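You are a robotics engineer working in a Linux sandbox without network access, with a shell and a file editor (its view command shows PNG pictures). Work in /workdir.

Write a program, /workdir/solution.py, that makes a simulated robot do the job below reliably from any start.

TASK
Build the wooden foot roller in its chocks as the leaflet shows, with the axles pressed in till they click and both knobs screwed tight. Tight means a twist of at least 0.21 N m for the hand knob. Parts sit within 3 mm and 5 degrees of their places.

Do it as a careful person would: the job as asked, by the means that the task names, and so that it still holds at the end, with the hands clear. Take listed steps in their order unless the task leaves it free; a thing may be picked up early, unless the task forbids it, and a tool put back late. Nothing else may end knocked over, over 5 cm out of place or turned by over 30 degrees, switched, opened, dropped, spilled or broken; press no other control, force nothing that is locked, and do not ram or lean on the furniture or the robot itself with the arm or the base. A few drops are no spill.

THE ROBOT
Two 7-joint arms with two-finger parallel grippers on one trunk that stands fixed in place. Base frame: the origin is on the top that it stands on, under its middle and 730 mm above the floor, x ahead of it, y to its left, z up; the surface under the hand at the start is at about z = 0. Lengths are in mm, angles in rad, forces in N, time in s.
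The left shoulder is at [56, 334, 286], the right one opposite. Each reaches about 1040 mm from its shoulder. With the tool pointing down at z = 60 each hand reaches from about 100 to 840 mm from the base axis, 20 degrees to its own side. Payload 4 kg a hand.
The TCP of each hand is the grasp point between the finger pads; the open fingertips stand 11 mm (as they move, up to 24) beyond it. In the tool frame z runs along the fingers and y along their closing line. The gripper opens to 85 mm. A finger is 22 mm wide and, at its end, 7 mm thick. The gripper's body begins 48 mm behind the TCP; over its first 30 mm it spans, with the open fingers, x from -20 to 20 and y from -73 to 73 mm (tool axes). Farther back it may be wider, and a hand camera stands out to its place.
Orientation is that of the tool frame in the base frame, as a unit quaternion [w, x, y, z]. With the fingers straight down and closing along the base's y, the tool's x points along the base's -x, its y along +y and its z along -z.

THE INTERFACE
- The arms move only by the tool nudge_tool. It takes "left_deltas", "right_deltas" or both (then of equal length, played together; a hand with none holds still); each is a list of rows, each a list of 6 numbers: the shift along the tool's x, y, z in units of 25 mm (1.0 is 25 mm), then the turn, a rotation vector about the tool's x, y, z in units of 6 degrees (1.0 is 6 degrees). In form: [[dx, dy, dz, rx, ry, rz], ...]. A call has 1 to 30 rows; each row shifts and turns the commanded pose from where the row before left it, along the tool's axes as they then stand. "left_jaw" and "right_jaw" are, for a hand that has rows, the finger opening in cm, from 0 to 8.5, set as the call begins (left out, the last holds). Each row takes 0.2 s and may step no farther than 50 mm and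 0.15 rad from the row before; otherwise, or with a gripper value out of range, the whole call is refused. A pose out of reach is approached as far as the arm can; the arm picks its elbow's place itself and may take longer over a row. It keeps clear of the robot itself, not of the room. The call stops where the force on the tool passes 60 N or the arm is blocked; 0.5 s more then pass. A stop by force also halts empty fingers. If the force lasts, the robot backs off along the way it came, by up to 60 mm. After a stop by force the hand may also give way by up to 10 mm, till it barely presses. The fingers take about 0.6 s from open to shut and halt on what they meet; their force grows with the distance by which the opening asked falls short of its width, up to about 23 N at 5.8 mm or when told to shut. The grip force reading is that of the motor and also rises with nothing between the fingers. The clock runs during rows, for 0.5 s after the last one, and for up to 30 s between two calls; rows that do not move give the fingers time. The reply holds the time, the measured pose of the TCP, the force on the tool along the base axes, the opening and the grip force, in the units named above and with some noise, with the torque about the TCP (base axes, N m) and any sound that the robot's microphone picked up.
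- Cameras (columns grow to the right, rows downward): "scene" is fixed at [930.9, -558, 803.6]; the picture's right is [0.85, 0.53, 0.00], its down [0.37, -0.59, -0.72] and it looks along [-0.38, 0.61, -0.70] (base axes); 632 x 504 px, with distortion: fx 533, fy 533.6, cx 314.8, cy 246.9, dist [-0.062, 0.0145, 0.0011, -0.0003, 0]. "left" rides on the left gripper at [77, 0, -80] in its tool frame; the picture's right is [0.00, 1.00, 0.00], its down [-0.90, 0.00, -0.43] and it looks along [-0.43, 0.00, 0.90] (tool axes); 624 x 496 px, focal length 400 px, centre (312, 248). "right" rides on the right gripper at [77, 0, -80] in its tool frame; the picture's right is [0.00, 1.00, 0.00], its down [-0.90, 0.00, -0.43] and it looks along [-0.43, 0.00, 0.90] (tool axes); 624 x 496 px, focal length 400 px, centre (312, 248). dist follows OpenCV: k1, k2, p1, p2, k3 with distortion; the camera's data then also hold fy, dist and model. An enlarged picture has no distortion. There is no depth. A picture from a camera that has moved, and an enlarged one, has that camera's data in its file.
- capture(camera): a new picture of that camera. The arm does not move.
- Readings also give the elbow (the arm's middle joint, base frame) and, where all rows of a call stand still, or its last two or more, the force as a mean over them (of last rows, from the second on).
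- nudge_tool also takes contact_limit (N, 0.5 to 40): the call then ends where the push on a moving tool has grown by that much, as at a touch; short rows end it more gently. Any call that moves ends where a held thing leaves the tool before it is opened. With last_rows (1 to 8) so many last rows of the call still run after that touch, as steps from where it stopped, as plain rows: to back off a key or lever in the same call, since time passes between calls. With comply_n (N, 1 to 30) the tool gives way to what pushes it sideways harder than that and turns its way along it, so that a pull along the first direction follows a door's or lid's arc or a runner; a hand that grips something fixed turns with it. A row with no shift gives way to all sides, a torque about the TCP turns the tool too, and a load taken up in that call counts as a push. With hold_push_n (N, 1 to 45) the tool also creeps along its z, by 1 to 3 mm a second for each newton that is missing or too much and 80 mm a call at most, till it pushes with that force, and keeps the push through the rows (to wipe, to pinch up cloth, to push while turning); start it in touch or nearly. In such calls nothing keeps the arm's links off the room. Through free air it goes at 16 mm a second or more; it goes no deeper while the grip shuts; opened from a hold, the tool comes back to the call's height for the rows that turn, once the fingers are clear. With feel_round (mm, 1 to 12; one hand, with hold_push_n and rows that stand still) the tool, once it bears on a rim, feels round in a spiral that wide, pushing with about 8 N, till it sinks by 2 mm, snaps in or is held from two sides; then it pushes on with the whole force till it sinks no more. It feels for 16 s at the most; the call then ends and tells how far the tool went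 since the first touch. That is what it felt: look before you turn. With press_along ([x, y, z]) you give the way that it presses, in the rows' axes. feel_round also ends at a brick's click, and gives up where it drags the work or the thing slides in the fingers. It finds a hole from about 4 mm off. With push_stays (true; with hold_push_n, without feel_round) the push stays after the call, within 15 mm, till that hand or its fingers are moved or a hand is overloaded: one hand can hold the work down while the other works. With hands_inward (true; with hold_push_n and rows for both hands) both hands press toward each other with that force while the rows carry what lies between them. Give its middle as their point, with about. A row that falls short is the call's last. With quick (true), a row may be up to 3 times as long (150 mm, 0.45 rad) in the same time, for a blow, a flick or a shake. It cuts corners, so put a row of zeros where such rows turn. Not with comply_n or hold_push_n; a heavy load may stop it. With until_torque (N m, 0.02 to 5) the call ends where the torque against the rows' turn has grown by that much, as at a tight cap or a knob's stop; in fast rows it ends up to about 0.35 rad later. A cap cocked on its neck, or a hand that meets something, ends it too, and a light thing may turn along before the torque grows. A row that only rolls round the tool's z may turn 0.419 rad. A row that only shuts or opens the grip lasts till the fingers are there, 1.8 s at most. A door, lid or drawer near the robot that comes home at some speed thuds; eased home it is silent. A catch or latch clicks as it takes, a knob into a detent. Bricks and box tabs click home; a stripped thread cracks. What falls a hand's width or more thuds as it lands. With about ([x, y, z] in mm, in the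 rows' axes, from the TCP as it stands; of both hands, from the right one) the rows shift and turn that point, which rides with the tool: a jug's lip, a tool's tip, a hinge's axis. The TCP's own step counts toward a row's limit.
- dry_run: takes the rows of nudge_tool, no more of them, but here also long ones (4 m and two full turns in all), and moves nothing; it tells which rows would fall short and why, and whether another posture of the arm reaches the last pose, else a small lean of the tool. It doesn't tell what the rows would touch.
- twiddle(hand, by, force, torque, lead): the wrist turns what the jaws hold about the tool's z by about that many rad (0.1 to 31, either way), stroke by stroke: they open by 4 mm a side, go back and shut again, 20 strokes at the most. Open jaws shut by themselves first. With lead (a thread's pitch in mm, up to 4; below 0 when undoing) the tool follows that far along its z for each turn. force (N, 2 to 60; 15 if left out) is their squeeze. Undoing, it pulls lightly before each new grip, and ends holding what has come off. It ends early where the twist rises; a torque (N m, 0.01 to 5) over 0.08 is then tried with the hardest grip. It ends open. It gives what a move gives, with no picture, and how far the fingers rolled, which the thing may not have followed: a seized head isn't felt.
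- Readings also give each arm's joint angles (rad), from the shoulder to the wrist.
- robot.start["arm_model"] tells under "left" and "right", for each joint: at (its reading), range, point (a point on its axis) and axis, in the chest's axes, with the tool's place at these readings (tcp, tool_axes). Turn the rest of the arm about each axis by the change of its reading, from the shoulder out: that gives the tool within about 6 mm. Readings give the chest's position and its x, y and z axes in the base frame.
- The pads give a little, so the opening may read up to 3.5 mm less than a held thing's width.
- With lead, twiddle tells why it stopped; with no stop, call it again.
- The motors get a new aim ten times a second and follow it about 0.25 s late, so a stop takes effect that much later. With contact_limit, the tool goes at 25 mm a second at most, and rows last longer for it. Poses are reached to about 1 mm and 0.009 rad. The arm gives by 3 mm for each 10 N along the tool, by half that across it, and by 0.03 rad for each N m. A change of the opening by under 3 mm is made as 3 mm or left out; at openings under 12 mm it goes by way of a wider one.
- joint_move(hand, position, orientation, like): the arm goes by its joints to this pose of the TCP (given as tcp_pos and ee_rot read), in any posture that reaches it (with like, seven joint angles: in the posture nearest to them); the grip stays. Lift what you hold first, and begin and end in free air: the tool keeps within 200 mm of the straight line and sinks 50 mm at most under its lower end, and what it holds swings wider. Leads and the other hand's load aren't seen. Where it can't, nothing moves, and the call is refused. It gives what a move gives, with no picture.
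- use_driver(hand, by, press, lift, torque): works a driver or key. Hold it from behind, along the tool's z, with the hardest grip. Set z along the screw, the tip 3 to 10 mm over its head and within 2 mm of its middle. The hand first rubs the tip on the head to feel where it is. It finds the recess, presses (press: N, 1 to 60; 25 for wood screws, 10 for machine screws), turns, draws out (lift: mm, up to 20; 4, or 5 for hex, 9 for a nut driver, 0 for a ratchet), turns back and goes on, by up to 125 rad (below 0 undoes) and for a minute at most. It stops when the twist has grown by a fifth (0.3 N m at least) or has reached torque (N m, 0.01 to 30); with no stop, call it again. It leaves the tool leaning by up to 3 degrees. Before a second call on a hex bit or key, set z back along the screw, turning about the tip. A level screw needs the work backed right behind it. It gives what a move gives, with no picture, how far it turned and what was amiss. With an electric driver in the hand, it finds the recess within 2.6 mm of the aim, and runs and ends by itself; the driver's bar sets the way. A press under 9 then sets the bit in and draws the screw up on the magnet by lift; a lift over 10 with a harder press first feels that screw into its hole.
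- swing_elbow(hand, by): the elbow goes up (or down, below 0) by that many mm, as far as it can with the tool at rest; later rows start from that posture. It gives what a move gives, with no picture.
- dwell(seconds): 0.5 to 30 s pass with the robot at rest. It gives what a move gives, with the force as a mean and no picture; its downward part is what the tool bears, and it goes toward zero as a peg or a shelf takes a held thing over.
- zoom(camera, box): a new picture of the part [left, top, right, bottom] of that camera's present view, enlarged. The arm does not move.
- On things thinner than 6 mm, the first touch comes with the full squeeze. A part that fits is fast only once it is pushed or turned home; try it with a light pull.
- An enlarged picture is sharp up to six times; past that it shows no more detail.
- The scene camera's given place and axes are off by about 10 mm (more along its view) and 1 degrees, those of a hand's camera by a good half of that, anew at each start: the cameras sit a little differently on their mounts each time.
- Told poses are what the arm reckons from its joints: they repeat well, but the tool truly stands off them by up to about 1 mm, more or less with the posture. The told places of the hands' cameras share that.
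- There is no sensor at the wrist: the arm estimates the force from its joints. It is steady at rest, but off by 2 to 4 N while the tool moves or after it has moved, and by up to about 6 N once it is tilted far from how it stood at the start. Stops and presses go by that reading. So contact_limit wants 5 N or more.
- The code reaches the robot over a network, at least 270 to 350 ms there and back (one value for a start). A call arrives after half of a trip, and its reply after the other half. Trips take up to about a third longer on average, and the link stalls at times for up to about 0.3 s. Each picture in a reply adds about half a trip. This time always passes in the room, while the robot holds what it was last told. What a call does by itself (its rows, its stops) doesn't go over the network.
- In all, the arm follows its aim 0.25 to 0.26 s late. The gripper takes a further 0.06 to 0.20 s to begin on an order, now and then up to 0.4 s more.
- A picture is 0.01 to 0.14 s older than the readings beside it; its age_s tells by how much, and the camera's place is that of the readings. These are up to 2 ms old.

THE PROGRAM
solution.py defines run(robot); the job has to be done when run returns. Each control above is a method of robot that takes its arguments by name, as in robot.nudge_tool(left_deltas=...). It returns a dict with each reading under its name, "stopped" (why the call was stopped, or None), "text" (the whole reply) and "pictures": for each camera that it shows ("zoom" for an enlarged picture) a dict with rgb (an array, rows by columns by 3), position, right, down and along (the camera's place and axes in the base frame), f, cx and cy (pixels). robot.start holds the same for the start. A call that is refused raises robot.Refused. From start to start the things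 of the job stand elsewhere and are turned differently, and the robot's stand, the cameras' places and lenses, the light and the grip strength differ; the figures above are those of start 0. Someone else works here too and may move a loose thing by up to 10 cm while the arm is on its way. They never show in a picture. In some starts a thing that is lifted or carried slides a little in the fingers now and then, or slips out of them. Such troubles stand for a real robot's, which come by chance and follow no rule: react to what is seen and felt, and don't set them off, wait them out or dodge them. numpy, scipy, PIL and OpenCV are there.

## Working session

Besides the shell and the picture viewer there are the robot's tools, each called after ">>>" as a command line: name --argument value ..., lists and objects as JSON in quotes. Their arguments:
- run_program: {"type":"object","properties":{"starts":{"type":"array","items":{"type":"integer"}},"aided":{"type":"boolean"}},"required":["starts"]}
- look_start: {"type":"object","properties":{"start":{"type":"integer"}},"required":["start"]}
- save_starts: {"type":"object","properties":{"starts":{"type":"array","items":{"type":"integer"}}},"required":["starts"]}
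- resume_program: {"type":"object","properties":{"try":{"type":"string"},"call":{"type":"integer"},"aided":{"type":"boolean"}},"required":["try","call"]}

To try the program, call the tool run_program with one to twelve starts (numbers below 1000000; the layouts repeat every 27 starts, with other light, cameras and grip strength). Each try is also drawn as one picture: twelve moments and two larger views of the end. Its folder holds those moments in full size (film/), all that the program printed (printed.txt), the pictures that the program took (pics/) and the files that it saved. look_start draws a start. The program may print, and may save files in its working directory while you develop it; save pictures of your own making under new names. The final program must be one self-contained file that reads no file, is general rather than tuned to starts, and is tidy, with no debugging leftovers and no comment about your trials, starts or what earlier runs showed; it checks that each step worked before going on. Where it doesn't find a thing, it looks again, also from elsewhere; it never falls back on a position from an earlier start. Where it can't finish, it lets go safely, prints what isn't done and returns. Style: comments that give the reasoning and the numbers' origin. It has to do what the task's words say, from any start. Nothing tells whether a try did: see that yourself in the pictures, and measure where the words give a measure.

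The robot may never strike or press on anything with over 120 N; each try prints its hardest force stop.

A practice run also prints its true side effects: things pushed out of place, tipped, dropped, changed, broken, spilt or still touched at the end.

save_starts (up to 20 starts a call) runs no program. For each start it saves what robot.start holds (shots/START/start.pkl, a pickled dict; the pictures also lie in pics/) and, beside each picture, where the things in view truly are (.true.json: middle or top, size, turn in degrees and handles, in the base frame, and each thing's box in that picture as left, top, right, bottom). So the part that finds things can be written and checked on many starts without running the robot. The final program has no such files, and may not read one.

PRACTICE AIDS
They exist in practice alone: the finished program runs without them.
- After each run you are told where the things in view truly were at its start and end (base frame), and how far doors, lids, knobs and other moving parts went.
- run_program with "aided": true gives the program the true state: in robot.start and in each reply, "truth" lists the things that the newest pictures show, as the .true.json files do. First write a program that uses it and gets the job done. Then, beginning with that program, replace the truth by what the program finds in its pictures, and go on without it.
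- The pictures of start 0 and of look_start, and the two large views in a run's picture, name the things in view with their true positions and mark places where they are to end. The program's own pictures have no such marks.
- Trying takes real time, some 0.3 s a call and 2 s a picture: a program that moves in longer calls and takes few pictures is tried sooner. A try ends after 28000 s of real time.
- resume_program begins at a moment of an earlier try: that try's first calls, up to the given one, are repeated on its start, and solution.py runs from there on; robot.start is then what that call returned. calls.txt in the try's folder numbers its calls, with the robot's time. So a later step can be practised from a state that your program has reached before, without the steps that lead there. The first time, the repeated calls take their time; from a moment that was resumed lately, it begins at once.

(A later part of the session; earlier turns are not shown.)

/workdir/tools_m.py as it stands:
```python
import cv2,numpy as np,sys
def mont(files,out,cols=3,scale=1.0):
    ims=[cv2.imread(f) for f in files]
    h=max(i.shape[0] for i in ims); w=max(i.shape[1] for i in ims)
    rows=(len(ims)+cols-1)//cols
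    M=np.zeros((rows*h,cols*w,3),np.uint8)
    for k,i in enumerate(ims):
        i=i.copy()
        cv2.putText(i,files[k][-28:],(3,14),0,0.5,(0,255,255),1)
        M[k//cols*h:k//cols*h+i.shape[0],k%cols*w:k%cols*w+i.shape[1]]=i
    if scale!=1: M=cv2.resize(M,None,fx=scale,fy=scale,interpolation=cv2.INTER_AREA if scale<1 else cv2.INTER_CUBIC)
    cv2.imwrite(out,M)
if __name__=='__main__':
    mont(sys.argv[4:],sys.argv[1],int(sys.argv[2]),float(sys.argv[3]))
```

>>> run_program --starts '[140,141,136,137,143,145,147,148]' --aided true

```text
start 140: the program ran to its end; ended at 1353 s after 479 calls; force stops 0; side effects: none; picture: runs/034_start140/film.png
truly, at the start (base frame, mm): ribbed roller middle [574.0, -257.0, 35.0], turned 19.0 degrees; studded roller middle [481.0, 136.0, 35.0], turned 164.0 degrees; waisted roller middle [580.0, 277.0, 35.0], turned -70.0 degrees; studded roller middle [641.0, -338.0, 35.0], turned -154.0 degrees; ribbed roller middle [414.0, 216.0, 35.0], turned 80.0 degrees; studded roller middle [624.0, -36.0, 35.0], turned -145.0 degrees; ribbed roller middle [293.0, -393.0, 15.0], turned 83.0 degrees; waisted roller middle [434.0, -357.0, 35.0], turned -104.0 degrees; ribbed roller middle [482.0, 264.0, 35.0], turned -82.0 degrees; studded roller middle [581.0, 180.0, 35.0], turned 162.0 degrees; spacer middle [583.0, -195.0, 59.0], turned 90.0 degrees; spacer middle [583.0, 45.0, 59.0], turned 90.0 degrees; side rail with holes middle [373.0, -75.0, 20.0], turned 90.0 degrees; axle middle [388.0, -465.0, 76.0], turned 90.0 degrees; axle middle [388.0, -420.0, 76.0], turned 90.0 degrees; axle middle [388.0, -375.0, 76.0], turned 90.0 degrees
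truly, at the end (base frame, mm): ribbed roller middle [482.0, -156.0, 51.0], turned 15.0 degrees; studded roller middle [482.0, -155.0, 97.0], turned -146.0 degrees; waisted roller middle [484.0, -75.0, 97.0], turned -70.0 degrees; studded roller middle [483.0, -115.0, 51.0], turned -162.0 degrees; ribbed roller middle [483.0, -36.0, 97.0], turned 80.0 degrees; studded roller middle [483.0, -35.0, 51.0], turned -147.0 degrees; ribbed roller middle [483.0, -116.0, 97.0], turned 90.0 degrees; waisted roller middle [483.0, -75.0, 51.0], turned -19.0 degrees; ribbed roller middle [483.0, 5.0, 51.0], turned -91.0 degrees; studded roller middle [483.0, 5.0, 97.0], turned 162.0 degrees; spacer middle [483.0, -197.0, 75.0], turned 90.0 degrees; spacer middle [483.0, 46.0, 75.0], turned 90.0 degrees; side rail with holes middle [482.0, -76.0, 130.0], turned 90.0 degrees; hand knob middle [483.0, -197.0, 150.0], turned 95.0 degrees; hand knob middle [483.0, 47.0, 150.0], turned -19.0 degrees; small yellow t-shirt middle [193.0, -479.0, 28.0], its own corners (two of the hem, then the upper outer ends) [[256.0, -497.0, 2.0], [227.0, -410.0, 2.0], [197.0, -383.0, 1.0], [237.0, -561.0, 1.0]], the middle of its top edge [93.0, -458.0, 2.0], 20% lying open
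The foot roller is built.

start 141: the program ran to its end; ended at 1341 s after 496 calls; force stops 0; side effects: none; picture: runs/034_start141/film.png
truly, at the start (base frame, mm): ribbed roller middle [381.0, -264.0, 35.0], turned 101.0 degrees; studded roller middle [611.0, 178.0, 35.0], turned -169.0 degrees; waisted roller middle [515.0, 154.0, 35.0], turned 131.0 degrees; studded roller middle [511.0, -436.0, 35.0], turned -75.0 degrees; ribbed roller middle [501.0, 290.0, 35.0], turned -109.0 degrees; studded roller middle [588.0, -393.0, 35.0], turned -59.0 degrees; ribbed roller middle [335.0, -276.0, 15.0], turned -96.0 degrees; waisted roller middle [570.0, -281.0, 35.0], turned 27.0 degrees; ribbed roller middle [615.0, 313.0, 35.0], turned 17.0 degrees; studded roller middle [605.0, 124.0, 35.0], turned 70.0 degrees; spacer middle [633.0, -195.0, 59.0], turned 90.0 degrees; spacer middle [633.0, 45.0, 59.0], turned 90.0 degrees; side rail with holes middle [445.0, -45.0, 20.0], turned -92.0 degrees; axle middle [438.0, -465.0, 76.0], turned 90.0 degrees; axle middle [438.0, -420.0, 76.0], turned 90.0 degrees; axle middle [438.0, -375.0, 76.0], turned 90.0 degrees
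truly, at the end (base frame, mm): ribbed roller middle [533.0, -155.0, 51.0], turned 11.0 degrees; studded roller middle [533.0, -35.0, 51.0], turned -161.0 degrees; waisted roller middle [533.0, -75.0, 97.0], turned 160.0 degrees; studded roller middle [533.0, -115.0, 51.0], turned -78.0 degrees; ribbed roller middle [532.0, -35.0, 97.0], turned -56.0 degrees; studded roller middle [533.0, -155.0, 97.0], turned -53.0 degrees; ribbed roller middle [532.0, -114.0, 97.0], turned 51.0 degrees; waisted roller middle [533.0, -74.0, 51.0], turned 55.0 degrees; ribbed roller middle [533.0, 5.0, 51.0], turned 21.0 degrees; studded roller middle [532.0, 5.0, 97.0], turned 70.0 degrees; spacer middle [532.0, -197.0, 75.0], turned 90.0 degrees; spacer middle [533.0, 47.0, 75.0], turned 89.0 degrees; side rail with holes middle [533.0, -75.0, 130.0], turned -90.0 degrees; hand knob middle [533.0, -197.0, 150.0], turned 72.0 degrees; hand knob middle [533.0, 47.0, 150.0], turned -40.0 degrees; small yellow t-shirt middle [243.0, -479.0, 28.0], its own corners (two of the hem, then the upper outer ends) [[306.0, -497.0, 2.0], [277.0, -410.0, 2.0], [247.0, -383.0, 1.0], [287.0, -561.0, 1.0]], the middle of its top edge [143.0, -458.0, 2.0], 20% lying open
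The foot roller is built.

start 136: the program ran to its end; ended at 1222 s after 434 calls; force stops 0; side effects: none; picture: runs/034_start136/film.png
truly, at the start (base frame, mm): ribbed roller middle [605.0, -395.0, 35.0], turned 50.0 degrees; studded roller middle [611.0, 267.0, 35.0], turned -129.0 degrees; waisted roller middle [577.0, 140.0, 35.0], turned 105.0 degrees; studded roller middle [635.0, -239.0, 35.0], turned -33.0 degrees; ribbed roller middle [554.0, 231.0, 35.0], turned -162.0 degrees; studded roller middle [628.0, -135.0, 35.0], turned 103.0 degrees; ribbed roller middle [500.0, -276.0, 35.0], turned 58.0 degrees; waisted roller middle [511.0, -345.0, 35.0], turned 157.0 degrees; ribbed roller middle [628.0, 145.0, 35.0], turned 90.0 degrees; studded roller middle [469.0, 215.0, 35.0], turned 180.0 degrees; spacer middle [633.0, -195.0, 59.0], turned 90.0 degrees; spacer middle [633.0, 45.0, 59.0], turned 90.0 degrees; side rail with holes middle [423.0, -75.0, 20.0], turned 90.0 degrees; axle middle [438.0, -465.0, 76.0], turned 90.0 degrees; axle middle [438.0, -420.0, 76.0], turned 90.0 degrees; axle middle [438.0, -375.0, 76.0], turned 90.0 degrees
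truly, at the end (base frame, mm): ribbed roller middle [534.0, -155.0, 51.0], turned 58.0 degrees; studded roller middle [534.0, -35.0, 51.0], turned -122.0 degrees; waisted roller middle [534.0, -75.0, 97.0], turned 98.0 degrees; studded roller middle [533.0, -155.0, 97.0], turned 155.0 degrees; ribbed roller middle [533.0, 5.0, 51.0], turned -159.0 degrees; studded roller middle [534.0, -115.0, 51.0], turned 97.0 degrees; ribbed roller middle [534.0, -115.0, 97.0], turned 148.0 degrees; waisted roller middle [534.0, -75.0, 51.0], turned 167.0 degrees; ribbed roller middle [534.0, -35.0, 97.0], turned 149.0 degrees; studded roller middle [534.0, 5.0, 97.0], turned -180.0 degrees; spacer middle [533.0, -197.0, 75.0], turned 90.0 degrees; spacer middle [534.0, 48.0, 75.0], turned 90.0 degrees; side rail with holes middle [533.0, -75.0, 130.0], turned 90.0 degrees; hand knob middle [533.0, -197.0, 150.0], turned 134.0 degrees; hand knob middle [533.0, 47.0, 150.0], turned -118.0 degrees; small yellow t-shirt middle [243.0, -479.0, 28.0], its own corners (two of the hem, then the upper outer ends) [[306.0, -497.0, 2.0], [277.0, -410.0, 2.0], [247.0, -383.0, 1.0], [287.0, -561.0, 1.0]], the middle of its top edge [143.0, -458.0, 2.0], 20% lying open
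The foot roller is built.

start 137: the program ran to its end; ended at 1189 s after 484 calls; force stops 0; side effects: none; picture: runs/034_start137/film.png
truly, at the start (base frame, mm): ribbed roller middle [631.0, 44.0, 35.0], turned -170.0 degrees; studded roller middle [579.0, 248.0, 35.0], turned -64.0 degrees; waisted roller middle [608.0, 372.0, 35.0], turned -143.0 degrees; studded roller middle [545.0, -177.0, 35.0], turned 137.0 degrees; ribbed roller middle [449.0, 406.0, 35.0], turned -177.0 degrees; studded roller middle [677.0, -290.0, 35.0], turned -97.0 degrees; ribbed roller middle [620.0, -305.0, 35.0], turned -152.0 degrees; waisted roller middle [558.0, -239.0, 35.0], turned 117.0 degrees; ribbed roller middle [633.0, 234.0, 35.0], turned 123.0 degrees; studded roller middle [539.0, 357.0, 35.0], turned 72.0 degrees; spacer middle [633.0, -95.0, 59.0], turned 90.0 degrees; spacer middle [633.0, 145.0, 59.0], turned 90.0 degrees; side rail with holes middle [423.0, 25.0, 20.0], turned 90.0 degrees; axle middle [438.0, -365.0, 76.0], turned 90.0 degrees; axle middle [438.0, -320.0, 76.0], turned 90.0 degrees; axle middle [438.0, -275.0, 76.0], turned 90.0 degrees
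truly, at the end (base frame, mm): ribbed roller middle [533.0, -15.0, 97.0], turned -168.0 degrees; studded roller middle [534.0, 105.0, 97.0], turned -105.0 degrees; waisted roller middle [532.0, 25.0, 51.0], turned -137.0 degrees; studded roller middle [533.0, -55.0, 97.0], turned 136.0 degrees; ribbed roller middle [533.0, 105.0, 51.0], turned -172.0 degrees; studded roller middle [533.0, -15.0, 51.0], turned -89.0 degrees; ribbed roller middle [533.0, -56.0, 51.0], turned -116.0 degrees; waisted roller middle [532.0, 25.0, 97.0], turned 140.0 degrees; ribbed roller middle [534.0, 65.0, 97.0], turned 124.0 degrees; studded roller middle [533.0, 65.0, 51.0], turned 97.0 degrees; spacer middle [532.0, -97.0, 75.0], turned 90.0 degrees; spacer middle [533.0, 146.0, 75.0], turned 90.0 degrees; side rail with holes middle [532.0, 25.0, 130.0], turned 90.0 degrees; hand knob middle [497.0, 244.0, 24.0], turned -64.0 degrees; hand knob middle [533.0, 147.0, 150.0], turned 161.0 degrees; small yellow t-shirt middle [243.0, -379.0, 28.0], its own corners (two of the hem, then the upper outer ends) [[306.0, -397.0, 2.0], [277.0, -310.0, 2.0], [247.0, -283.0, 1.0], [287.0, -461.0, 1.0]], the middle of its top edge [143.0, -358.0, 2.0], 20% lying open
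Setback: the waisted part is not where it was seen.
Not finished, as a knob won't come tight. Not done: knobs.

start 143: the program ran to its end; ended at 1541 s after 580 calls; force stops 0; side effects: none; picture: runs/034_start143/film.png
truly, at the start (base frame, mm): ribbed roller middle [610.0, -464.0, 35.0], turned -154.0 degrees; studded roller middle [553.0, 237.0, 35.0], turned -88.0 degrees; waisted roller middle [620.0, 157.0, 35.0], turned -11.0 degrees; studded roller middle [684.0, -268.0, 35.0], turned -103.0 degrees; ribbed roller middle [499.0, 186.0, 35.0], turned 4.0 degrees; studded roller middle [645.0, -145.0, 35.0], turned 6.0 degrees; ribbed roller middle [548.0, -423.0, 35.0], turned 90.0 degrees; waisted roller middle [385.0, -430.0, 35.0], turned 101.0 degrees; ribbed roller middle [556.0, 176.0, 35.0], turned 117.0 degrees; studded roller middle [622.0, 252.0, 35.0], turned -176.0 degrees; spacer middle [633.0, -245.0, 59.0], turned 90.0 degrees; spacer middle [633.0, -5.0, 59.0], turned 90.0 degrees; side rail with holes middle [423.0, -125.0, 20.0], turned 90.0 degrees; axle middle [438.0, -515.0, 76.0], turned 90.0 degrees; axle middle [438.0, -470.0, 76.0], turned 90.0 degrees; axle middle [438.0, -425.0, 76.0], turned 90.0 degrees
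truly, at the end (base frame, mm): ribbed roller middle [533.0, -205.0, 51.0], turned -157.0 degrees; waisted roller middle [533.0, -125.0, 51.0], turned -12.0 degrees; studded roller middle [533.0, -164.0, 51.0], turned -123.0 degrees; ribbed roller middle [533.0, -45.0, 51.0], turned 82.0 degrees; studded roller middle [533.0, -85.0, 51.0], turned -148.0 degrees; spacer middle [532.0, -247.0, 75.0], turned 77.0 degrees; side rail with holes middle [532.0, -125.0, 130.0], turned 90.0 degrees; axle middle [533.0, -45.0, 76.0], turned 134.0 degrees; axle middle [533.0, -205.0, 76.0], turned 90.0 degrees; axle middle [533.0, -165.0, 76.0], turned 97.0 degrees; axle middle [533.0, -125.0, 76.0], turned 89.0 degrees; axle middle [533.0, -85.0, 76.0], turned 90.0 degrees; hand knob middle [533.0, -247.0, 150.0], turned -155.0 degrees; hand knob middle [533.0, -3.0, 150.0], turned 6.0 degrees; small yellow t-shirt middle [243.0, -529.0, 28.0], its own corners (two of the hem, then the upper outer ends) [[306.0, -547.0, 2.0], [277.0, -460.0, 2.0], [247.0, -433.0, 1.0], [287.0, -611.0, 1.0]], the middle of its top edge [143.0, -508.0, 2.0], 20% lying open
Setback: a part slipped out of the right hand.
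Setback: the fingers shut to 0 mm where 32 were expected.
The foot roller is built.

start 145: the program ran to its end; ended at 1320 s after 472 calls; force stops 0; side effects: none; picture: runs/034_start145/film.png
truly, at the start (base frame, mm): ribbed roller middle [394.0, -390.0, 35.0], turned 176.0 degrees; studded roller middle [635.0, 163.0, 35.0], turned -82.0 degrees; waisted roller middle [504.0, 166.0, 35.0], turned -9.0 degrees; studded roller middle [608.0, -441.0, 35.0], turned 85.0 degrees; ribbed roller middle [501.0, 238.0, 35.0], turned -165.0 degrees; studded roller middle [604.0, -120.0, 35.0], turned 150.0 degrees; ribbed roller middle [489.0, -416.0, 35.0], turned 134.0 degrees; waisted roller middle [403.0, -269.0, 35.0], turned -73.0 degrees; ribbed roller middle [605.0, 311.0, 35.0], turned 85.0 degrees; studded roller middle [574.0, 214.0, 35.0], turned 128.0 degrees; spacer middle [633.0, -195.0, 59.0], turned 90.0 degrees; spacer middle [633.0, 45.0, 59.0], turned 90.0 degrees; side rail with holes middle [451.0, -85.0, 20.0], turned 93.0 degrees; axle middle [438.0, -465.0, 76.0], turned 90.0 degrees; axle middle [438.0, -420.0, 76.0], turned 90.0 degrees; axle middle [438.0, -375.0, 76.0], turned 90.0 degrees
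truly, at the end (base frame, mm): ribbed roller middle [533.0, -115.0, 97.0], turned -92.0 degrees; studded roller middle [534.0, 4.0, 97.0], turned -84.0 degrees; waisted roller middle [534.0, -76.0, 51.0], turned -48.0 degrees; studded roller middle [533.0, -115.0, 51.0], turned 101.0 degrees; ribbed roller middle [534.0, -35.0, 97.0], turned 145.0 degrees; studded roller middle [533.0, -155.0, 97.0], turned 90.0 degrees; ribbed roller middle [533.0, -156.0, 51.0], turned -148.0 degrees; waisted roller middle [534.0, -76.0, 97.0], turned -138.0 degrees; ribbed roller middle [533.0, 4.0, 51.0], turned 94.0 degrees; studded roller middle [534.0, -35.0, 51.0], turned 89.0 degrees; spacer middle [533.0, -197.0, 75.0], turned 90.0 degrees; spacer middle [533.0, 47.0, 75.0], turned 90.0 degrees; side rail with holes middle [533.0, -75.0, 130.0], turned 90.0 degrees; hand knob middle [533.0, -198.0, 150.0], turned 76.0 degrees; hand knob middle [533.0, 46.0, 150.0], turned 79.0 degrees; small yellow t-shirt middle [243.0, -479.0, 28.0], its own corners (two of the hem, then the upper outer ends) [[306.0, -497.0, 2.0], [277.0, -410.0, 2.0], [247.0, -383.0, 1.0], [287.0, -561.0, 1.0]], the middle of its top edge [143.0, -458.0, 2.0], 20% lying open
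The foot roller is built.

start 147: the program ran to its end; ended at 55 s after 29 calls; force stops 0; side effects: none; picture: runs/034_start147/film.png
truly, at the start (base frame, mm): ribbed roller middle [680.0, -169.0, 35.0], turned -88.0 degrees; studded roller middle [611.0, 263.0, 35.0], turned -8.0 degrees; waisted roller middle [447.0, 188.0, 35.0], turned 73.0 degrees; studded roller middle [382.0, -407.0, 35.0], turned 58.0 degrees; ribbed roller middle [553.0, 285.0, 35.0], turned 90.0 degrees; studded roller middle [609.0, -427.0, 35.0], turned 159.0 degrees; ribbed roller middle [644.0, -341.0, 35.0], turned 7.0 degrees; waisted roller middle [495.0, -392.0, 35.0], turned 14.0 degrees; ribbed roller middle [591.0, 205.0, 35.0], turned 68.0 degrees; studded roller middle [485.0, 311.0, 35.0], turned -80.0 degrees; spacer middle [633.0, -195.0, 59.0], turned 90.0 degrees; spacer middle [633.0, 45.0, 59.0], turned 90.0 degrees; side rail with holes middle [423.0, -75.0, 20.0], turned 90.0 degrees; axle middle [438.0, -465.0, 76.0], turned 90.0 degrees; axle middle [438.0, -420.0, 76.0], turned 90.0 degrees; axle middle [438.0, -375.0, 76.0], turned 90.0 degrees
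truly, at the end (base frame, mm): ribbed roller middle [680.0, -169.0, 35.0], turned -88.0 degrees; studded roller middle [611.0, 263.0, 35.0], turned -8.0 degrees; waisted roller middle [447.0, 188.0, 35.0], turned 73.0 degrees; studded roller middle [382.0, -407.0, 35.0], turned 58.0 degrees; ribbed roller middle [553.0, 285.0, 35.0], turned 90.0 degrees; studded roller middle [609.0, -427.0, 35.0], turned 159.0 degrees; ribbed roller middle [644.0, -341.0, 35.0], turned 7.0 degrees; waisted roller middle [495.0, -392.0, 35.0], turned 14.0 degrees; ribbed roller middle [591.0, 205.0, 35.0], turned 68.0 degrees; studded roller middle [485.0, 311.0, 35.0], turned -80.0 degrees; spacer middle [633.0, -195.0, 59.0], turned 90.0 degrees; spacer middle [633.0, 45.0, 59.0], turned 90.0 degrees; side rail with holes middle [423.0, -75.0, 20.0], turned 90.0 degrees; axle middle [438.0, -465.0, 76.0], turned 90.0 degrees; axle middle [438.0, -420.0, 76.0], turned 90.0 degrees; axle middle [438.0, -375.0, 76.0], turned 90.0 degrees
Not finished, as the base rail is not to be seen. Not done: axles, lower rollers, upper rollers, spacers, top rail, knobs.

start 148: the program ran to its end; ended at 1267 s after 444 calls; force stops 0; side effects: none; picture: runs/034_start148/film.png
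truly, at the start (base frame, mm): ribbed roller middle [631.0, -311.0, 35.0], turned 53.0 degrees; studded roller middle [498.0, 413.0, 35.0], turned 157.0 degrees; waisted roller middle [604.0, 309.0, 35.0], turned 40.0 degrees; studded roller middle [555.0, -300.0, 35.0], turned 23.0 degrees; ribbed roller middle [546.0, 264.0, 35.0], turned -134.0 degrees; studded roller middle [505.0, -186.0, 35.0], turned 93.0 degrees; ribbed roller middle [592.0, -119.0, 35.0], turned 10.0 degrees; waisted roller middle [682.0, -95.0, 35.0], turned -68.0 degrees; ribbed roller middle [609.0, 240.0, 35.0], turned -170.0 degrees; studded roller middle [553.0, 315.0, 35.0], turned 90.0 degrees; spacer middle [633.0, -95.0, 59.0], turned 90.0 degrees; spacer middle [633.0, 145.0, 59.0], turned 90.0 degrees; side rail with holes middle [423.0, 25.0, 20.0], turned 90.0 degrees; axle middle [438.0, -365.0, 76.0], turned 90.0 degrees; axle middle [438.0, -320.0, 76.0], turned 90.0 degrees; axle middle [438.0, -275.0, 76.0], turned 90.0 degrees
truly, at the end (base frame, mm): ribbed roller middle [533.0, -56.0, 51.0], turned 12.0 degrees; studded roller middle [533.0, 64.0, 51.0], turned 162.0 degrees; waisted roller middle [534.0, 24.0, 97.0], turned 41.0 degrees; studded roller middle [533.0, -16.0, 51.0], turned 17.0 degrees; ribbed roller middle [534.0, 64.0, 97.0], turned -134.0 degrees; studded roller middle [533.0, -56.0, 97.0], turned 91.0 degrees; ribbed roller middle [533.0, -16.0, 97.0], turned -90.0 degrees; waisted roller middle [533.0, 24.0, 51.0], turned 15.0 degrees; ribbed roller middle [534.0, 105.0, 51.0], turned 160.0 degrees; studded roller middle [534.0, 104.0, 97.0], turned 16.0 degrees; spacer middle [532.0, -97.0, 75.0], turned 90.0 degrees; spacer middle [534.0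, 146.0, 75.0], turned 90.0 degrees; side rail with holes middle [532.0, 25.0, 130.0], turned 90.0 degrees; hand knob middle [534.0, 146.0, 150.0], turned -68.0 degrees; hand knob middle [533.0, -98.0, 150.0], turned 77.0 degrees; small yellow t-shirt middle [243.0, -379.0, 28.0], its own corners (two of the hem, then the upper outer ends) [[306.0, -397.0, 2.0], [277.0, -310.0, 2.0], [247.0, -283.0, 1.0], [287.0, -461.0, 1.0]], the middle of its top edge [143.0, -358.0, 2.0], 20% lying open
The foot roller is built.
```

```bash
cd /workdir; grep -c 'leant on' runs/034*/log.txt | tr '\n' ' '; n=$(grep -n 'taps knob' runs/034_start137/log.txt | head -1 | cut -d: -f1); sed -n "$((n-14)),\$p" runs/034_start137/log.txt | cut -c1-330 | head -120; R=runs/034_start147; python3 tools_m.py tmp/o.png 2 1 $R/v001.png $R/v002.png $R/v003.png $R/v004.png; cat $R/log.txt | cut -c1-150
```

```text
runs/034_start136/log.txt:0 runs/034_start137/log.txt:0 runs/034_start140/log.txt:0 runs/034_start141/log.txt:0 runs/034_start143/log.txt:0 runs/034_start145/log.txt:0 runs/034_start147/log.txt:0 runs/034_start148/log.txt:0 784.3 l travel<take<g   -> [442.3, 339.1, 202.0] y90.0 F[-1.3, 0.2, 0.9] gap 85.3 
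   PIC v058 sight
## sight knob[445.0, 280.6, 24.0]
786.6 l travel<take<g  {'left_jaw': 4.8} -> [444.0, 281.3, 204.3] y90.2 F[-1.0, 0.3, 0.0] gap 48.4 
787.9 l travel<take<g   -> [444.0, 281.6, 178.9] y89.8 F[-0.7, 0.7, 0.8] gap 48.4 
789.0 l descend<take<g   -> [444.6, 280.8, 178.7] y89.8 F[-1.1, 1.0, 0.5] gap 48.4 
795.6 l touches<descend<take  {'contact_limit': 7.0} -> [444.4, 281.6, 38.4] y89.8 F[-1.9, -2.1, 0.0] gap 48.4 
797.8 l set_jaw<close_on<take  {'left_jaw': 0.0} -> [444.6, 281.6, 38.8] y89.8 F[-2.1, -2.1, 0.4] gap 32.0 
800.2 l rise<take<g   -> [444.5, 280.9, 63.4] y89.8 F[-2.0, -0.4, -0.6] gap 32.0 
802.1 l rise<take<g   -> [444.4, 279.8, 210.5] y90.2 F[-0.7, -0.5, 0.8] gap 32.0 
## take True left yaw 90 tilt 0 turn 0 along -1.0 ends False cost 33 load [ 1.1 -0.  14.8]
804.0 l travel<lower<fit   -> [532.6, 146.8, 209.6] y90.2 F[-1.4, 0.7, -1.3] gap 32.0 
805.1 l tap_home<_t2<lower   -> [532.2, 147.1, 209.7] y90.2 F[-1.8, 0.6, -1.2] gap 32.0 
810.3 l touches<t3<tap_home  {'contact_limit': 7.0} -> [532.5, 147.8, 172.2] y90.2 F[-1.7, 0.5, 1.6] gap 32.0 ['stopped in row 22 (left hand): TOUCH']
## taps knob 0 [-0.2  0.3]
873.2 l screw_knob<fit<advance twiddle {'by': 25, 'lead': 1.25, 'torque': 0.35, 'force': 15} -> [532.6, 146.2, 169.0] y-40.2 F[-0.8, 0.2, -0.1] gap 48.1 ['fingers rolled: 14.835', 'strokes: 6']
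878.0 l screw_knob<fit<advance  {'left_jaw': 4.8} -> [532.2, 146.5, 169.3] y90.2 F[-1.7, -0.6, 0.2] gap 48.1 
940.9 l screw_knob<fit<advance twiddle {'by': 25, 'lead': 1.25, 'torque': 0.35, 'force': 15} -> [532.5, 146.4, 166.0] y-39.8 F[-1.6, 0.2, -1.3] gap 47.3 ['fingers rolled: 14.835', 'strokes: 6']
945.6 l screw_knob<fit<advance  {'left_jaw': 4.8} -> [532.4, 146.3, 166.1] y90.2 F[-1.4, 0.3, -0.2] gap 47.3 
989.4 l screw_knob<fit<advance twiddle {'by': 25, 'lead': 1.25, 'torque': 0.35, 'force': 15} -> [532.0, 145.8, 164.0] y29.9 F[-0.1, -0.1, 1.0] gap 48.4 ['fingers rolled: 7.871', 'strokes: 5', 'stopped: the twist at the wrist rose to the torque asked for']
992.3 l screw_knob<fit<advance  {'left_jaw': 4.8} -> [532.6, 146.9, 163.9] y90.0 F[-1.5, -1.0, 0.5] gap 48.4 
994.0 l set_jaw<twist<g  {'left_jaw': 0.0} -> [532.9, 146.9, 164.1] y90.0 F[-0.4, -1.1, 0.7] gap 30.7 
995.7 l twist<g<screw_knob   -> [532.9, 146.9, 164.1] y90.0 F[-0.2, -1.0, 0.7] gap 30.7 
997.4 l twist<g<screw_knob   -> [532.8, 146.9, 164.1] y90.0 F[-0.5, -0.9, 0.6] gap 30.7 
999.1 l twist<g<screw_knob   -> [532.8, 146.9, 164.1] y90.0 F[-0.4, -1.0, 0.6] gap 30.7 
1000.8 l twist<g<screw_knob   -> [532.9, 147.0, 164.1] y89.4 F[-1.0, -1.2, 0.4] gap 31.2 
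1002.4 l twist<g<screw_knob   -> [532.7, 146.7, 164.1] y87.9 F[0.7, 0.8, -0.2] gap 31.2 
1004.2 l twist<g<screw_knob   -> [532.9, 146.4, 164.1] y86.4 F[-0.3, -1.8, 0.1] gap 31.2 
1005.8 l twist<g<screw_knob   -> [533.0, 146.8, 164.1] y84.7 F[-1.0, -1.4, 0.2] gap 31.7 
1007.5 l twist<g<screw_knob   -> [533.0, 147.0, 164.0] y83.4 F[-1.2, -1.0, -0.1] gap 31.7 
1009.2 l twist<g<screw_knob   -> [532.9, 146.6, 164.1] y81.8 F[0.3, 0.3, -0.4] gap 31.7 
1010.9 l twist<g<screw_knob   -> [533.0, 146.2, 164.1] y80.2 F[0.0, -1.4, 0.2] gap 32.0 
1012.5 l twist<g<screw_knob   -> [533.1, 146.6, 164.1] y78.6 F[-1.1, -0.3, 0.0] gap 32.0 
1014.2 l twist<g<screw_knob   -> [533.2, 146.6, 164.1] y76.9 F[-0.8, -1.1, -0.4] gap 32.0 
1016.0 l twist<g<screw_knob   -> [533.2, 146.7, 164.1] y75.6 F[-1.2, -1.1, -0.2] gap 32.0 
1017.6 l twist<g<screw_knob   -> [533.2, 146.5, 164.1] y73.9 F[-1.3, -1.2, -0.6] gap 32.0 
1019.3 l twist<g<screw_knob   -> [533.3, 146.7, 164.1] y72.6 F[-1.6, -0.7, -1.0] gap 32.0 
1021.0 l twist<g<screw_knob   -> [533.2, 146.4, 164.1] y71.0 F[-1.5, -1.7, -0.6] gap 32.0 
1022.7 l twist<g<screw_knob   -> [533.2, 147.0, 163.8] y69.5 F[-1.7, 0.1, 0.0] gap 31.7 
1024.4 l twist<g<screw_knob   -> [533.1, 146.5, 163.8] y67.8 F[-1.6, -1.7, -0.4] gap 31.7 
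1026.5 l set_jaw<twist<g  {'left_jaw': 4.8} -> [533.1, 146.5, 163.8] y67.8 F[-1.1, -0.7, -0.5] gap 48.1 
1027.9 l twist<g<screw_knob   -> [532.6, 146.8, 163.7] y90.4 F[-1.0, -1.0, 0.5] gap 48.1 
## twist 0.06666666666666661
1040.2 l screw_knob<fit<advance twiddle {'by': 25, 'lead': 1.25, 'torque': 0.35, 'force': 15} -> [533.0, 146.3, 163.9] y87.7 F[-1.8, -1.4, 0.4] gap 47.3 ['fingers rolled: 0.017', 'strokes: 2', 'stopped: the twist at the wrist rose to the torque asked for']
1041.4 l screw_knob<fit<advance  {'left_jaw': 4.8} -> [532.8, 146.6, 163.7] y90.2 F[-1.2, -0.8, 0.7] gap 47.3 
1043.1 l set_jaw<twist<g  {'left_jaw': 0.0} -> [533.0, 146.5, 164.0] y90.2 F[-1.5, -0.3, 0.6] gap 30.7 
1044.8 l twist<g<screw_knob   -> [533.0, 146.5, 164.0] y90.2 F[-1.5, -0.2, 0.4] gap 30.7 
1046.5 l twist<g<screw_knob   -> [533.0, 146.5, 164.0] y90.2 F[-1.5, -0.3, 0.4] gap 30.7 
1048.2 l twist<g<screw_knob   -> [533.0, 146.6, 164.0] y90.2 F[-1.5, 0.0, 0.5] gap 30.7 
1049.8 l twist<g<screw_knob   -> [533.0, 146.7, 164.0] y89.4 F[-1.3, 0.7, 0.2] gap 30.7 
1051.5 l twist<g<screw_knob   -> [533.1, 146.6, 164.0] y87.9 F[-1.4, -0.2, -0.2] gap 31.2 
1053.2 l twist<g<screw_knob   -> [533.1, 146.9, 164.0] y86.6 F[-1.7, 0.2, 0.3] gap 31.2 
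1054.9 l twist<g<screw_knob   -> [533.1, 146.5, 164.1] y85.1 F[-1.6, -1.6, 0.0] gap 31.2 
1056.6 l twist<g<screw_knob   -> [533.2, 146.9, 164.0] y83.5 F[-1.3, 0.3, 0.3] gap 31.7 
1058.3 l twist<g<screw_knob   -> [533.0, 146.5, 164.0] y82.1 F[0.3, 0.3, 1.2] gap 31.7 
1060.0 l twist<g<screw_knob   -> [533.0, 146.0, 164.0] y80.3 F[-1.1, -1.8, 1.9] gap 31.7 
1061.6 l twist<g<screw_knob   -> [533.0, 146.4, 164.0] y79.0 F[-0.3, -1.0, 1.5] gap 31.7 
1063.3 l twist<g<screw_knob   -> [533.1, 146.5, 164.0] y77.5 F[-0.6, -0.2, 1.2] gap 32.0 
1065.0 l twist<g<screw_knob   -> [533.1, 146.4, 164.0] y75.9 F[-1.6, -0.3, 1.2] gap 32.0 
1066.7 l twist<g<screw_knob   -> [533.2, 146.5, 164.0] y74.0 F[-1.7, -0.5, 0.7] gap 32.0 
1068.4 l twist<g<screw_knob   -> [533.1, 146.4, 164.0] y72.9 F[-2.0, -0.9, 1.2] gap 32.0 
1070.0 l twist<g<screw_knob   -> [533.2, 146.6, 164.0] y71.4 F[-2.1, -0.6, 1.3] gap 32.0 
1071.8 l twist<g<screw_knob   -> [533.2, 146.6, 164.0] y69.6 F[-2.1, -0.9, 1.3] gap 32.0 
1073.5 l twist<g<screw_knob   -> [533.3, 146.7, 164.0] y67.8 F[-1.8, -0.6, 1.0] gap 31.7 
1075.3 l set_jaw<twist<g  {'left_jaw': 4.8} -> [532.8, 146.0, 163.8] y67.8 F[-2.2, 0.2, 0.4] gap 48.1 
1076.8 l twist<g<screw_knob   -> [533.0, 146.4, 163.7] y90.2 F[-1.1, 0.3, -0.4] gap 48.1 
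## twist 0.16666666666666666
1089.0 l screw_knob<fit<advance twiddle {'by': 25, 'lead': 1.25, 'torque': 0.35, 'force': 15} -> [533.3, 146.1, 163.8] y86.9 F[-1.5, -0.9, -0.9] gap 47.3 ['fingers rolled: 0.017', 'strokes: 2', 'stopped: the twist at the wrist rose to the torque asked for']
1090.2 l screw_knob<fit<advance  {'left_jaw': 4.8} -> [532.3, 146.8, 164.3] y90.0 F[-1.4, -0.6, -1.3] gap 47.3 
1092.0 l set_jaw<twist<g  {'left_jaw': 0.0} -> [532.8, 146.8, 164.3] y90.0 F[-0.1, -0.6, -1.0] gap 31.2 
1093.7 l twist<g<screw_knob   -> [532.8, 146.8, 164.3] y90.0 F[-0.4, -1.0, -1.0] gap 31.2 
1095.4 l twist<g<screw_knob   -> [532.7, 146.8, 164.3] y90.1 F[-0.4, -0.5, -0.9] gap 31.2 
1097.2 l twist<g<screw_knob   -> [532.7, 146.8, 164.3] y90.1 F[-0.6, -0.4, -1.0] gap 31.2 
1098.9 l twist<g<screw_knob   -> [532.8, 147.0, 164.3] y89.2 F[-0.8, -0.6, -1.2] gap 30.7 
1100.6 l twist<g<screw_knob   -> [532.8, 147.0, 164.3] y88.1 F[-0.9, -0.7, -0.8] gap 30.7 
1102.3 l twist<g<screw_knob   -> [532.8, 147.1, 164.3] y86.6 F[0.4, 1.6, -0.3] gap 31.2 
1104.0 l twist<g<screw_knob   -> [532.9, 146.8, 164.2] y85.1 F[-0.8, -1.7, -1.0] gap 31.2 
1105.7 l twist<g<screw_knob   -> [532.9, 147.1, 164.2] y83.7 F[-0.3, 1.2, -0.8] gap 31.2 
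1107.4 l twist<g<screw_knob   -> [532.9, 146.7, 164.2] y82.1 F[-0.9, -1.0, -1.0] gap 31.7 
1109.1 l twist<g<screw_knob   -> [533.0, 147.1, 164.2] y80.4 F[-1.8, -0.2, -1.0] gap 31.7 
1110.8 l twist<g<screw_knob   -> [532.8, 146.7, 164.2] y78.9 F[-0.1, 0.2, -0.9] gap 31.7 
1112.5 l twist<g<screw_knob   -> [532.9, 146.4, 164.2] y77.4 F[-0.9, -2.2, -0.8] gap 32.0 
1114.2 l twist<g<screw_knob   -> [533.0, 146.8, 164.2] y75.8 F[0.2, -2.1, -0.7] gap 32.0 
1115.9 l twist<g<screw_knob   -> [533.1, 147.0, 164.1] y74.4 F[-0.6, -0.7, -0.3] gap 32.0 
1117.6 l twist<g<screw_knob   -> [533.1, 146.8, 164.1] y72.6 F[-1.2, 0.3, -0.1] gap 32.0 
1119.2 l twist<g<screw_knob   -> [533.2, 146.9, 164.1] y71.3 F[-1.3, 0.4, -0.6] gap 32.0 
1120.9 l twist<g<screw_knob   -> [533.2, 146.9, 164.1] y69.8 F[-0.9, -0.2, 0.0] gap 32.0 
1122.6 l twist<g<screw_knob   -> [533.2, 146.8, 164.1] y68.0 F[-0.8, -0.4, 0.5] gap 32.0 
1124.5 l set_jaw<twist<g  {'left_jaw': 4.8} -> [533.2, 146.8, 164.2] y67.7 F[-0.9, -0.3, 0.3] gap 48.1 
1125.9 l twist<g<screw_knob   -> [532.0, 146.3, 164.2] y90.4 F[-0.3, -0.9, -0.1] gap 48.1 
## twist 0.2133333333333333
1138.2 l screw_knob<fit<advance twiddle {'by': 25, 'lead': 1.25, 'torque': 0.35, 'force': 15} -> [532.8, 145.9, 164.3] y84.5 F[-2.0, -1.1, 0.0] gap 47.6 ['fingers rolled: 0.035', 'strokes: 2', 'stopped: the twist at the wrist rose to the torque asked for']
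1139.5 l screw_knob<fit<advance  {'left_jaw': 4.8} -> [532.0, 147.2, 163.9] y90.3 F[-0.9, -0.7, -0.6] gap 47.6 
1141.2 l set_jaw<twist<g  {'left_jaw': 0.0} -> [532.7, 147.0, 164.2] y90.2 F[0.1, -0.7, -0.6] gap 31.2 
1142.9 l twist<g<screw_knob   -> [532.6, 147.0, 164.2] y90.3 F[0.1, -0.5, -0.8] gap 31.2 
1144.5 l twist<g<screw_knob   -> [532.6, 147.0, 164.2] y90.3 F[-0.1, -0.5, -0.5] gap 31.2 
1146.2 l twist<g<screw_knob   -> [532.5, 147.0, 164.2] y90.3 F[-0.4, -0.7, -0.9] gap 31.2 
1147.9 l twist<g<screw_knob   -> [532.6, 147.2, 164.2] y89.0 F[-0.6, -0.1, -0.5] gap 31.2 
1149.6 l twist<g<screw_knob   -> [532.6, 146.9, 164.2] y87.8 F[-0.9, -0.7, -0.9] gap 30.7 
1151.3 l twist<g<screw_knob   -> [532.7, 147.1, 164.2] y86.2 F[-0.6, -0.2, -0.2] gap 30.7 
1153.0 l twist<g<screw_knob   -> [532.8, 147.2, 164.2] y84.8 F[-0.8, 0.3, -0.2] gap 31.2 
1154.7 l twist<g<screw_knob   -> [532.7, 146.9, 164.2] y83.4 F[0.7, 1.3, -0.2] gap 31.2 
1156.4 l twist<g<screw_knob   -> [532.7, 146.7, 164.2] y81.8 F[-1.0, -0.2, -0.2] gap 31.7 
1158.1 l twist<g<screw_knob   -> [532.8, 146.7, 164.1] y80.3 F[-1.6, 0.4, -0.2] gap 31.7 
1159.8 l twist<g<screw_knob   -> [532.9, 146.7, 164.1] y78.9 F[-2.3, -0.9, 0.2] gap 31.7 
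1161.5 l twist<g<screw_knob   -> [533.0, 146.9, 164.1] y77.3 F[-1.5, 0.1, 0.2] gap 31.7 
1163.3 l twist<g<screw_knob   -> [533.0, 146.7, 164.1] y75.6 F[-1.2, -0.8, 0.7] gap 32.0 
1164.9 l twist<g<screw_knob   -> [533.1, 146.9, 164.1] y74.2 F[-1.4, -1.1, -0.1] gap 32.0 
1166.7 l twist<g<screw_knob   -> [533.0, 146.8, 164.1] y72.8 F[0.0, 1.6, -0.1] gap 32.0 
1168.4 l twist<g<screw_knob   -> [533.0, 146.4, 164.1] y71.0 F[-1.1, -0.9, -0.4] gap 32.0 
1170.0 l twist<g<screw_knob   -> [533.2, 146.9, 164.1] y69.5 F[-0.8, 0.7, -0.1] gap 32.0 
1171.7 l twist<g<screw_knob   -> [533.1, 146.5, 164.1] y68.1 F[-1.1, -0.4, 0.6] gap 32.0 
1173.8 l set_jaw<twist<g  {'left_jaw': 4.8} -> [532.3, 147.0, 164.1] y67.4 F[-0.5, -0.3, 0.7] gap 48.1 
1175.3 l twist<g<screw_knob   -> [532.6, 146.6, 164.3] y90.2 F[-1.8, -0.5, 1.2] gap 48.1 
## twist 0.12333333333333334
PRINT Not finished, as a knob won't come tight. Not done: knobs.
1177.2 l set_jaw<release<let_go  {'left_jaw': 5.8} -> [532.9, 146.6, 164.4] y90.3 F[-1.1, -0.3, 0.7] gap 58.0 
1180.2 l rise<go_home<let_go   -> [533.2, 146.8, 399.9] y90.2 F[-1.4, -0.2, 0.0] gap 58.0 
1184.1 l go_home<let_go joint_move  -> [378.7, 539.5, 399.5] y89.8 F[-0.7, 0.8, -0.2] gap 58.0 
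1186.0 r set_jaw<release<let_go  {'right_jaw': 1.0} -> [378.1, -540.1, 338.6] y-89.8 F[1.9, 0.3, 0.0] gap 9.9 
1.5 l rise<go_home   -> [437.6, 142.8, 400.2] y-0.1 F[0.4, -2.4, -0.9] gap 85.1 
4.7 l go_home joint_move  -> [379.7, 540.0, 400.7] y89.8 F[1.8, -0.2, 1.1] gap 85.1 
6.2 r rise<go_home   -> [477.8, -259.0, 400.4] y-0.1 F[0.0, 0.6, -0.9] gap 85.1 
9.7 r go_home joint_move  -> [379.5, -540.1, 400.6] y-90.2 F[0.2, 0.9, 0.0] gap 85.1 
13.7 l travel<calibrate  {'left_jaw': 8.5} -> [441.3, 0.0, 326.2] y20.2 F[0.1, -0.3, 0.5] gap 85.1 
   PIC v001 calibrate
16.4 l travel<calibrate   -> [506.4, -79.5, 211.0] y25.0 F[0.7, 0.1, 1.0] gap 85.1 
   PIC v002 calibrate
19.3 l travel<calibrate   -> [525.4, -100.1, 226.8] y70.0 F[0.6, 0.2, 0.1] gap 85.1 
   PIC v003 calibrate
22.2 l travel<calibrate   -> [526.0, -39.6, 237.5] y110.1 F[0.2, -0.8, 0.3] gap 85.1 
   PIC v004 calibrate
25.3 l travel<calibrate   -> [535.3, -80.2, 213.1] y160.1 F[0.4, -0.2, 1.1] gap 85.1 
   PIC v005 calibrate
27.6 l travel<calibrate   -> [595.9, -40.3, 268.1] y-179.8 F[-1.2, -1.2, 2.1] gap 85.1 
   PIC v006 calibrate
32.9 l travel<park<use   -> [380.1, 540.2, 340.4] y90.2 F[2.1, -1.5, 0.8] gap 85.1 
36.9 r travel<calibrate  {'right_jaw': 8.5} -> [438.8, 1.0, 330.0] y-20.0 F[-0.5, 1.4, -1.5] gap 85.1 
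   PIC v007 calibrate
39.3 r travel<calibrate  {'right_jaw': 8.5} -> [439.1, -89.6, 359.7] y-20.0 F[0.3, 1.1, -0.4] gap 85.1 
   PIC v008 calibrate
43.0 r travel<calibrate  {'right_jaw': 8.5} -> [438.8, 89.6, 360.9] y-19.7 F[0.1, -0.1, -1.4] gap 85.1 
   PIC v009 calibrate
45.6 r travel<calibrate  {'right_jaw': 8.5} -> [400.2, -0.2, 400.2] y-19.7 F[-0.6, 0.1, -2.0] gap 85.1 
   PIC v010 calibrate
PRINT Not finished, as the base rail is not to be seen. Not done: axles, lower rollers, upper rollers, spacers, top rail, knobs.
47.6 l rise<go_home<let_go   -> [380.0, 540.0, 400.6] y90.2 F[0.7, 0.2, -1.6] gap 85.1 
48.9 l go_home<let_go joint_move  -> [378.6, 540.7, 400.3] y90.2 F[0.8, -0.7, 0.1] gap 85.1 
49.9 r rise<go_home<let_go   -> [400.2, -0.2, 400.2] y-19.7 F[-0.6, 0.0, -2.1] gap 85.1 
54.5 r go_home<let_go joint_move  -> [379.8, -539.5, 399.4] y-90.0 F[0.4, 0.1, 0.4] gap 85.1 
```

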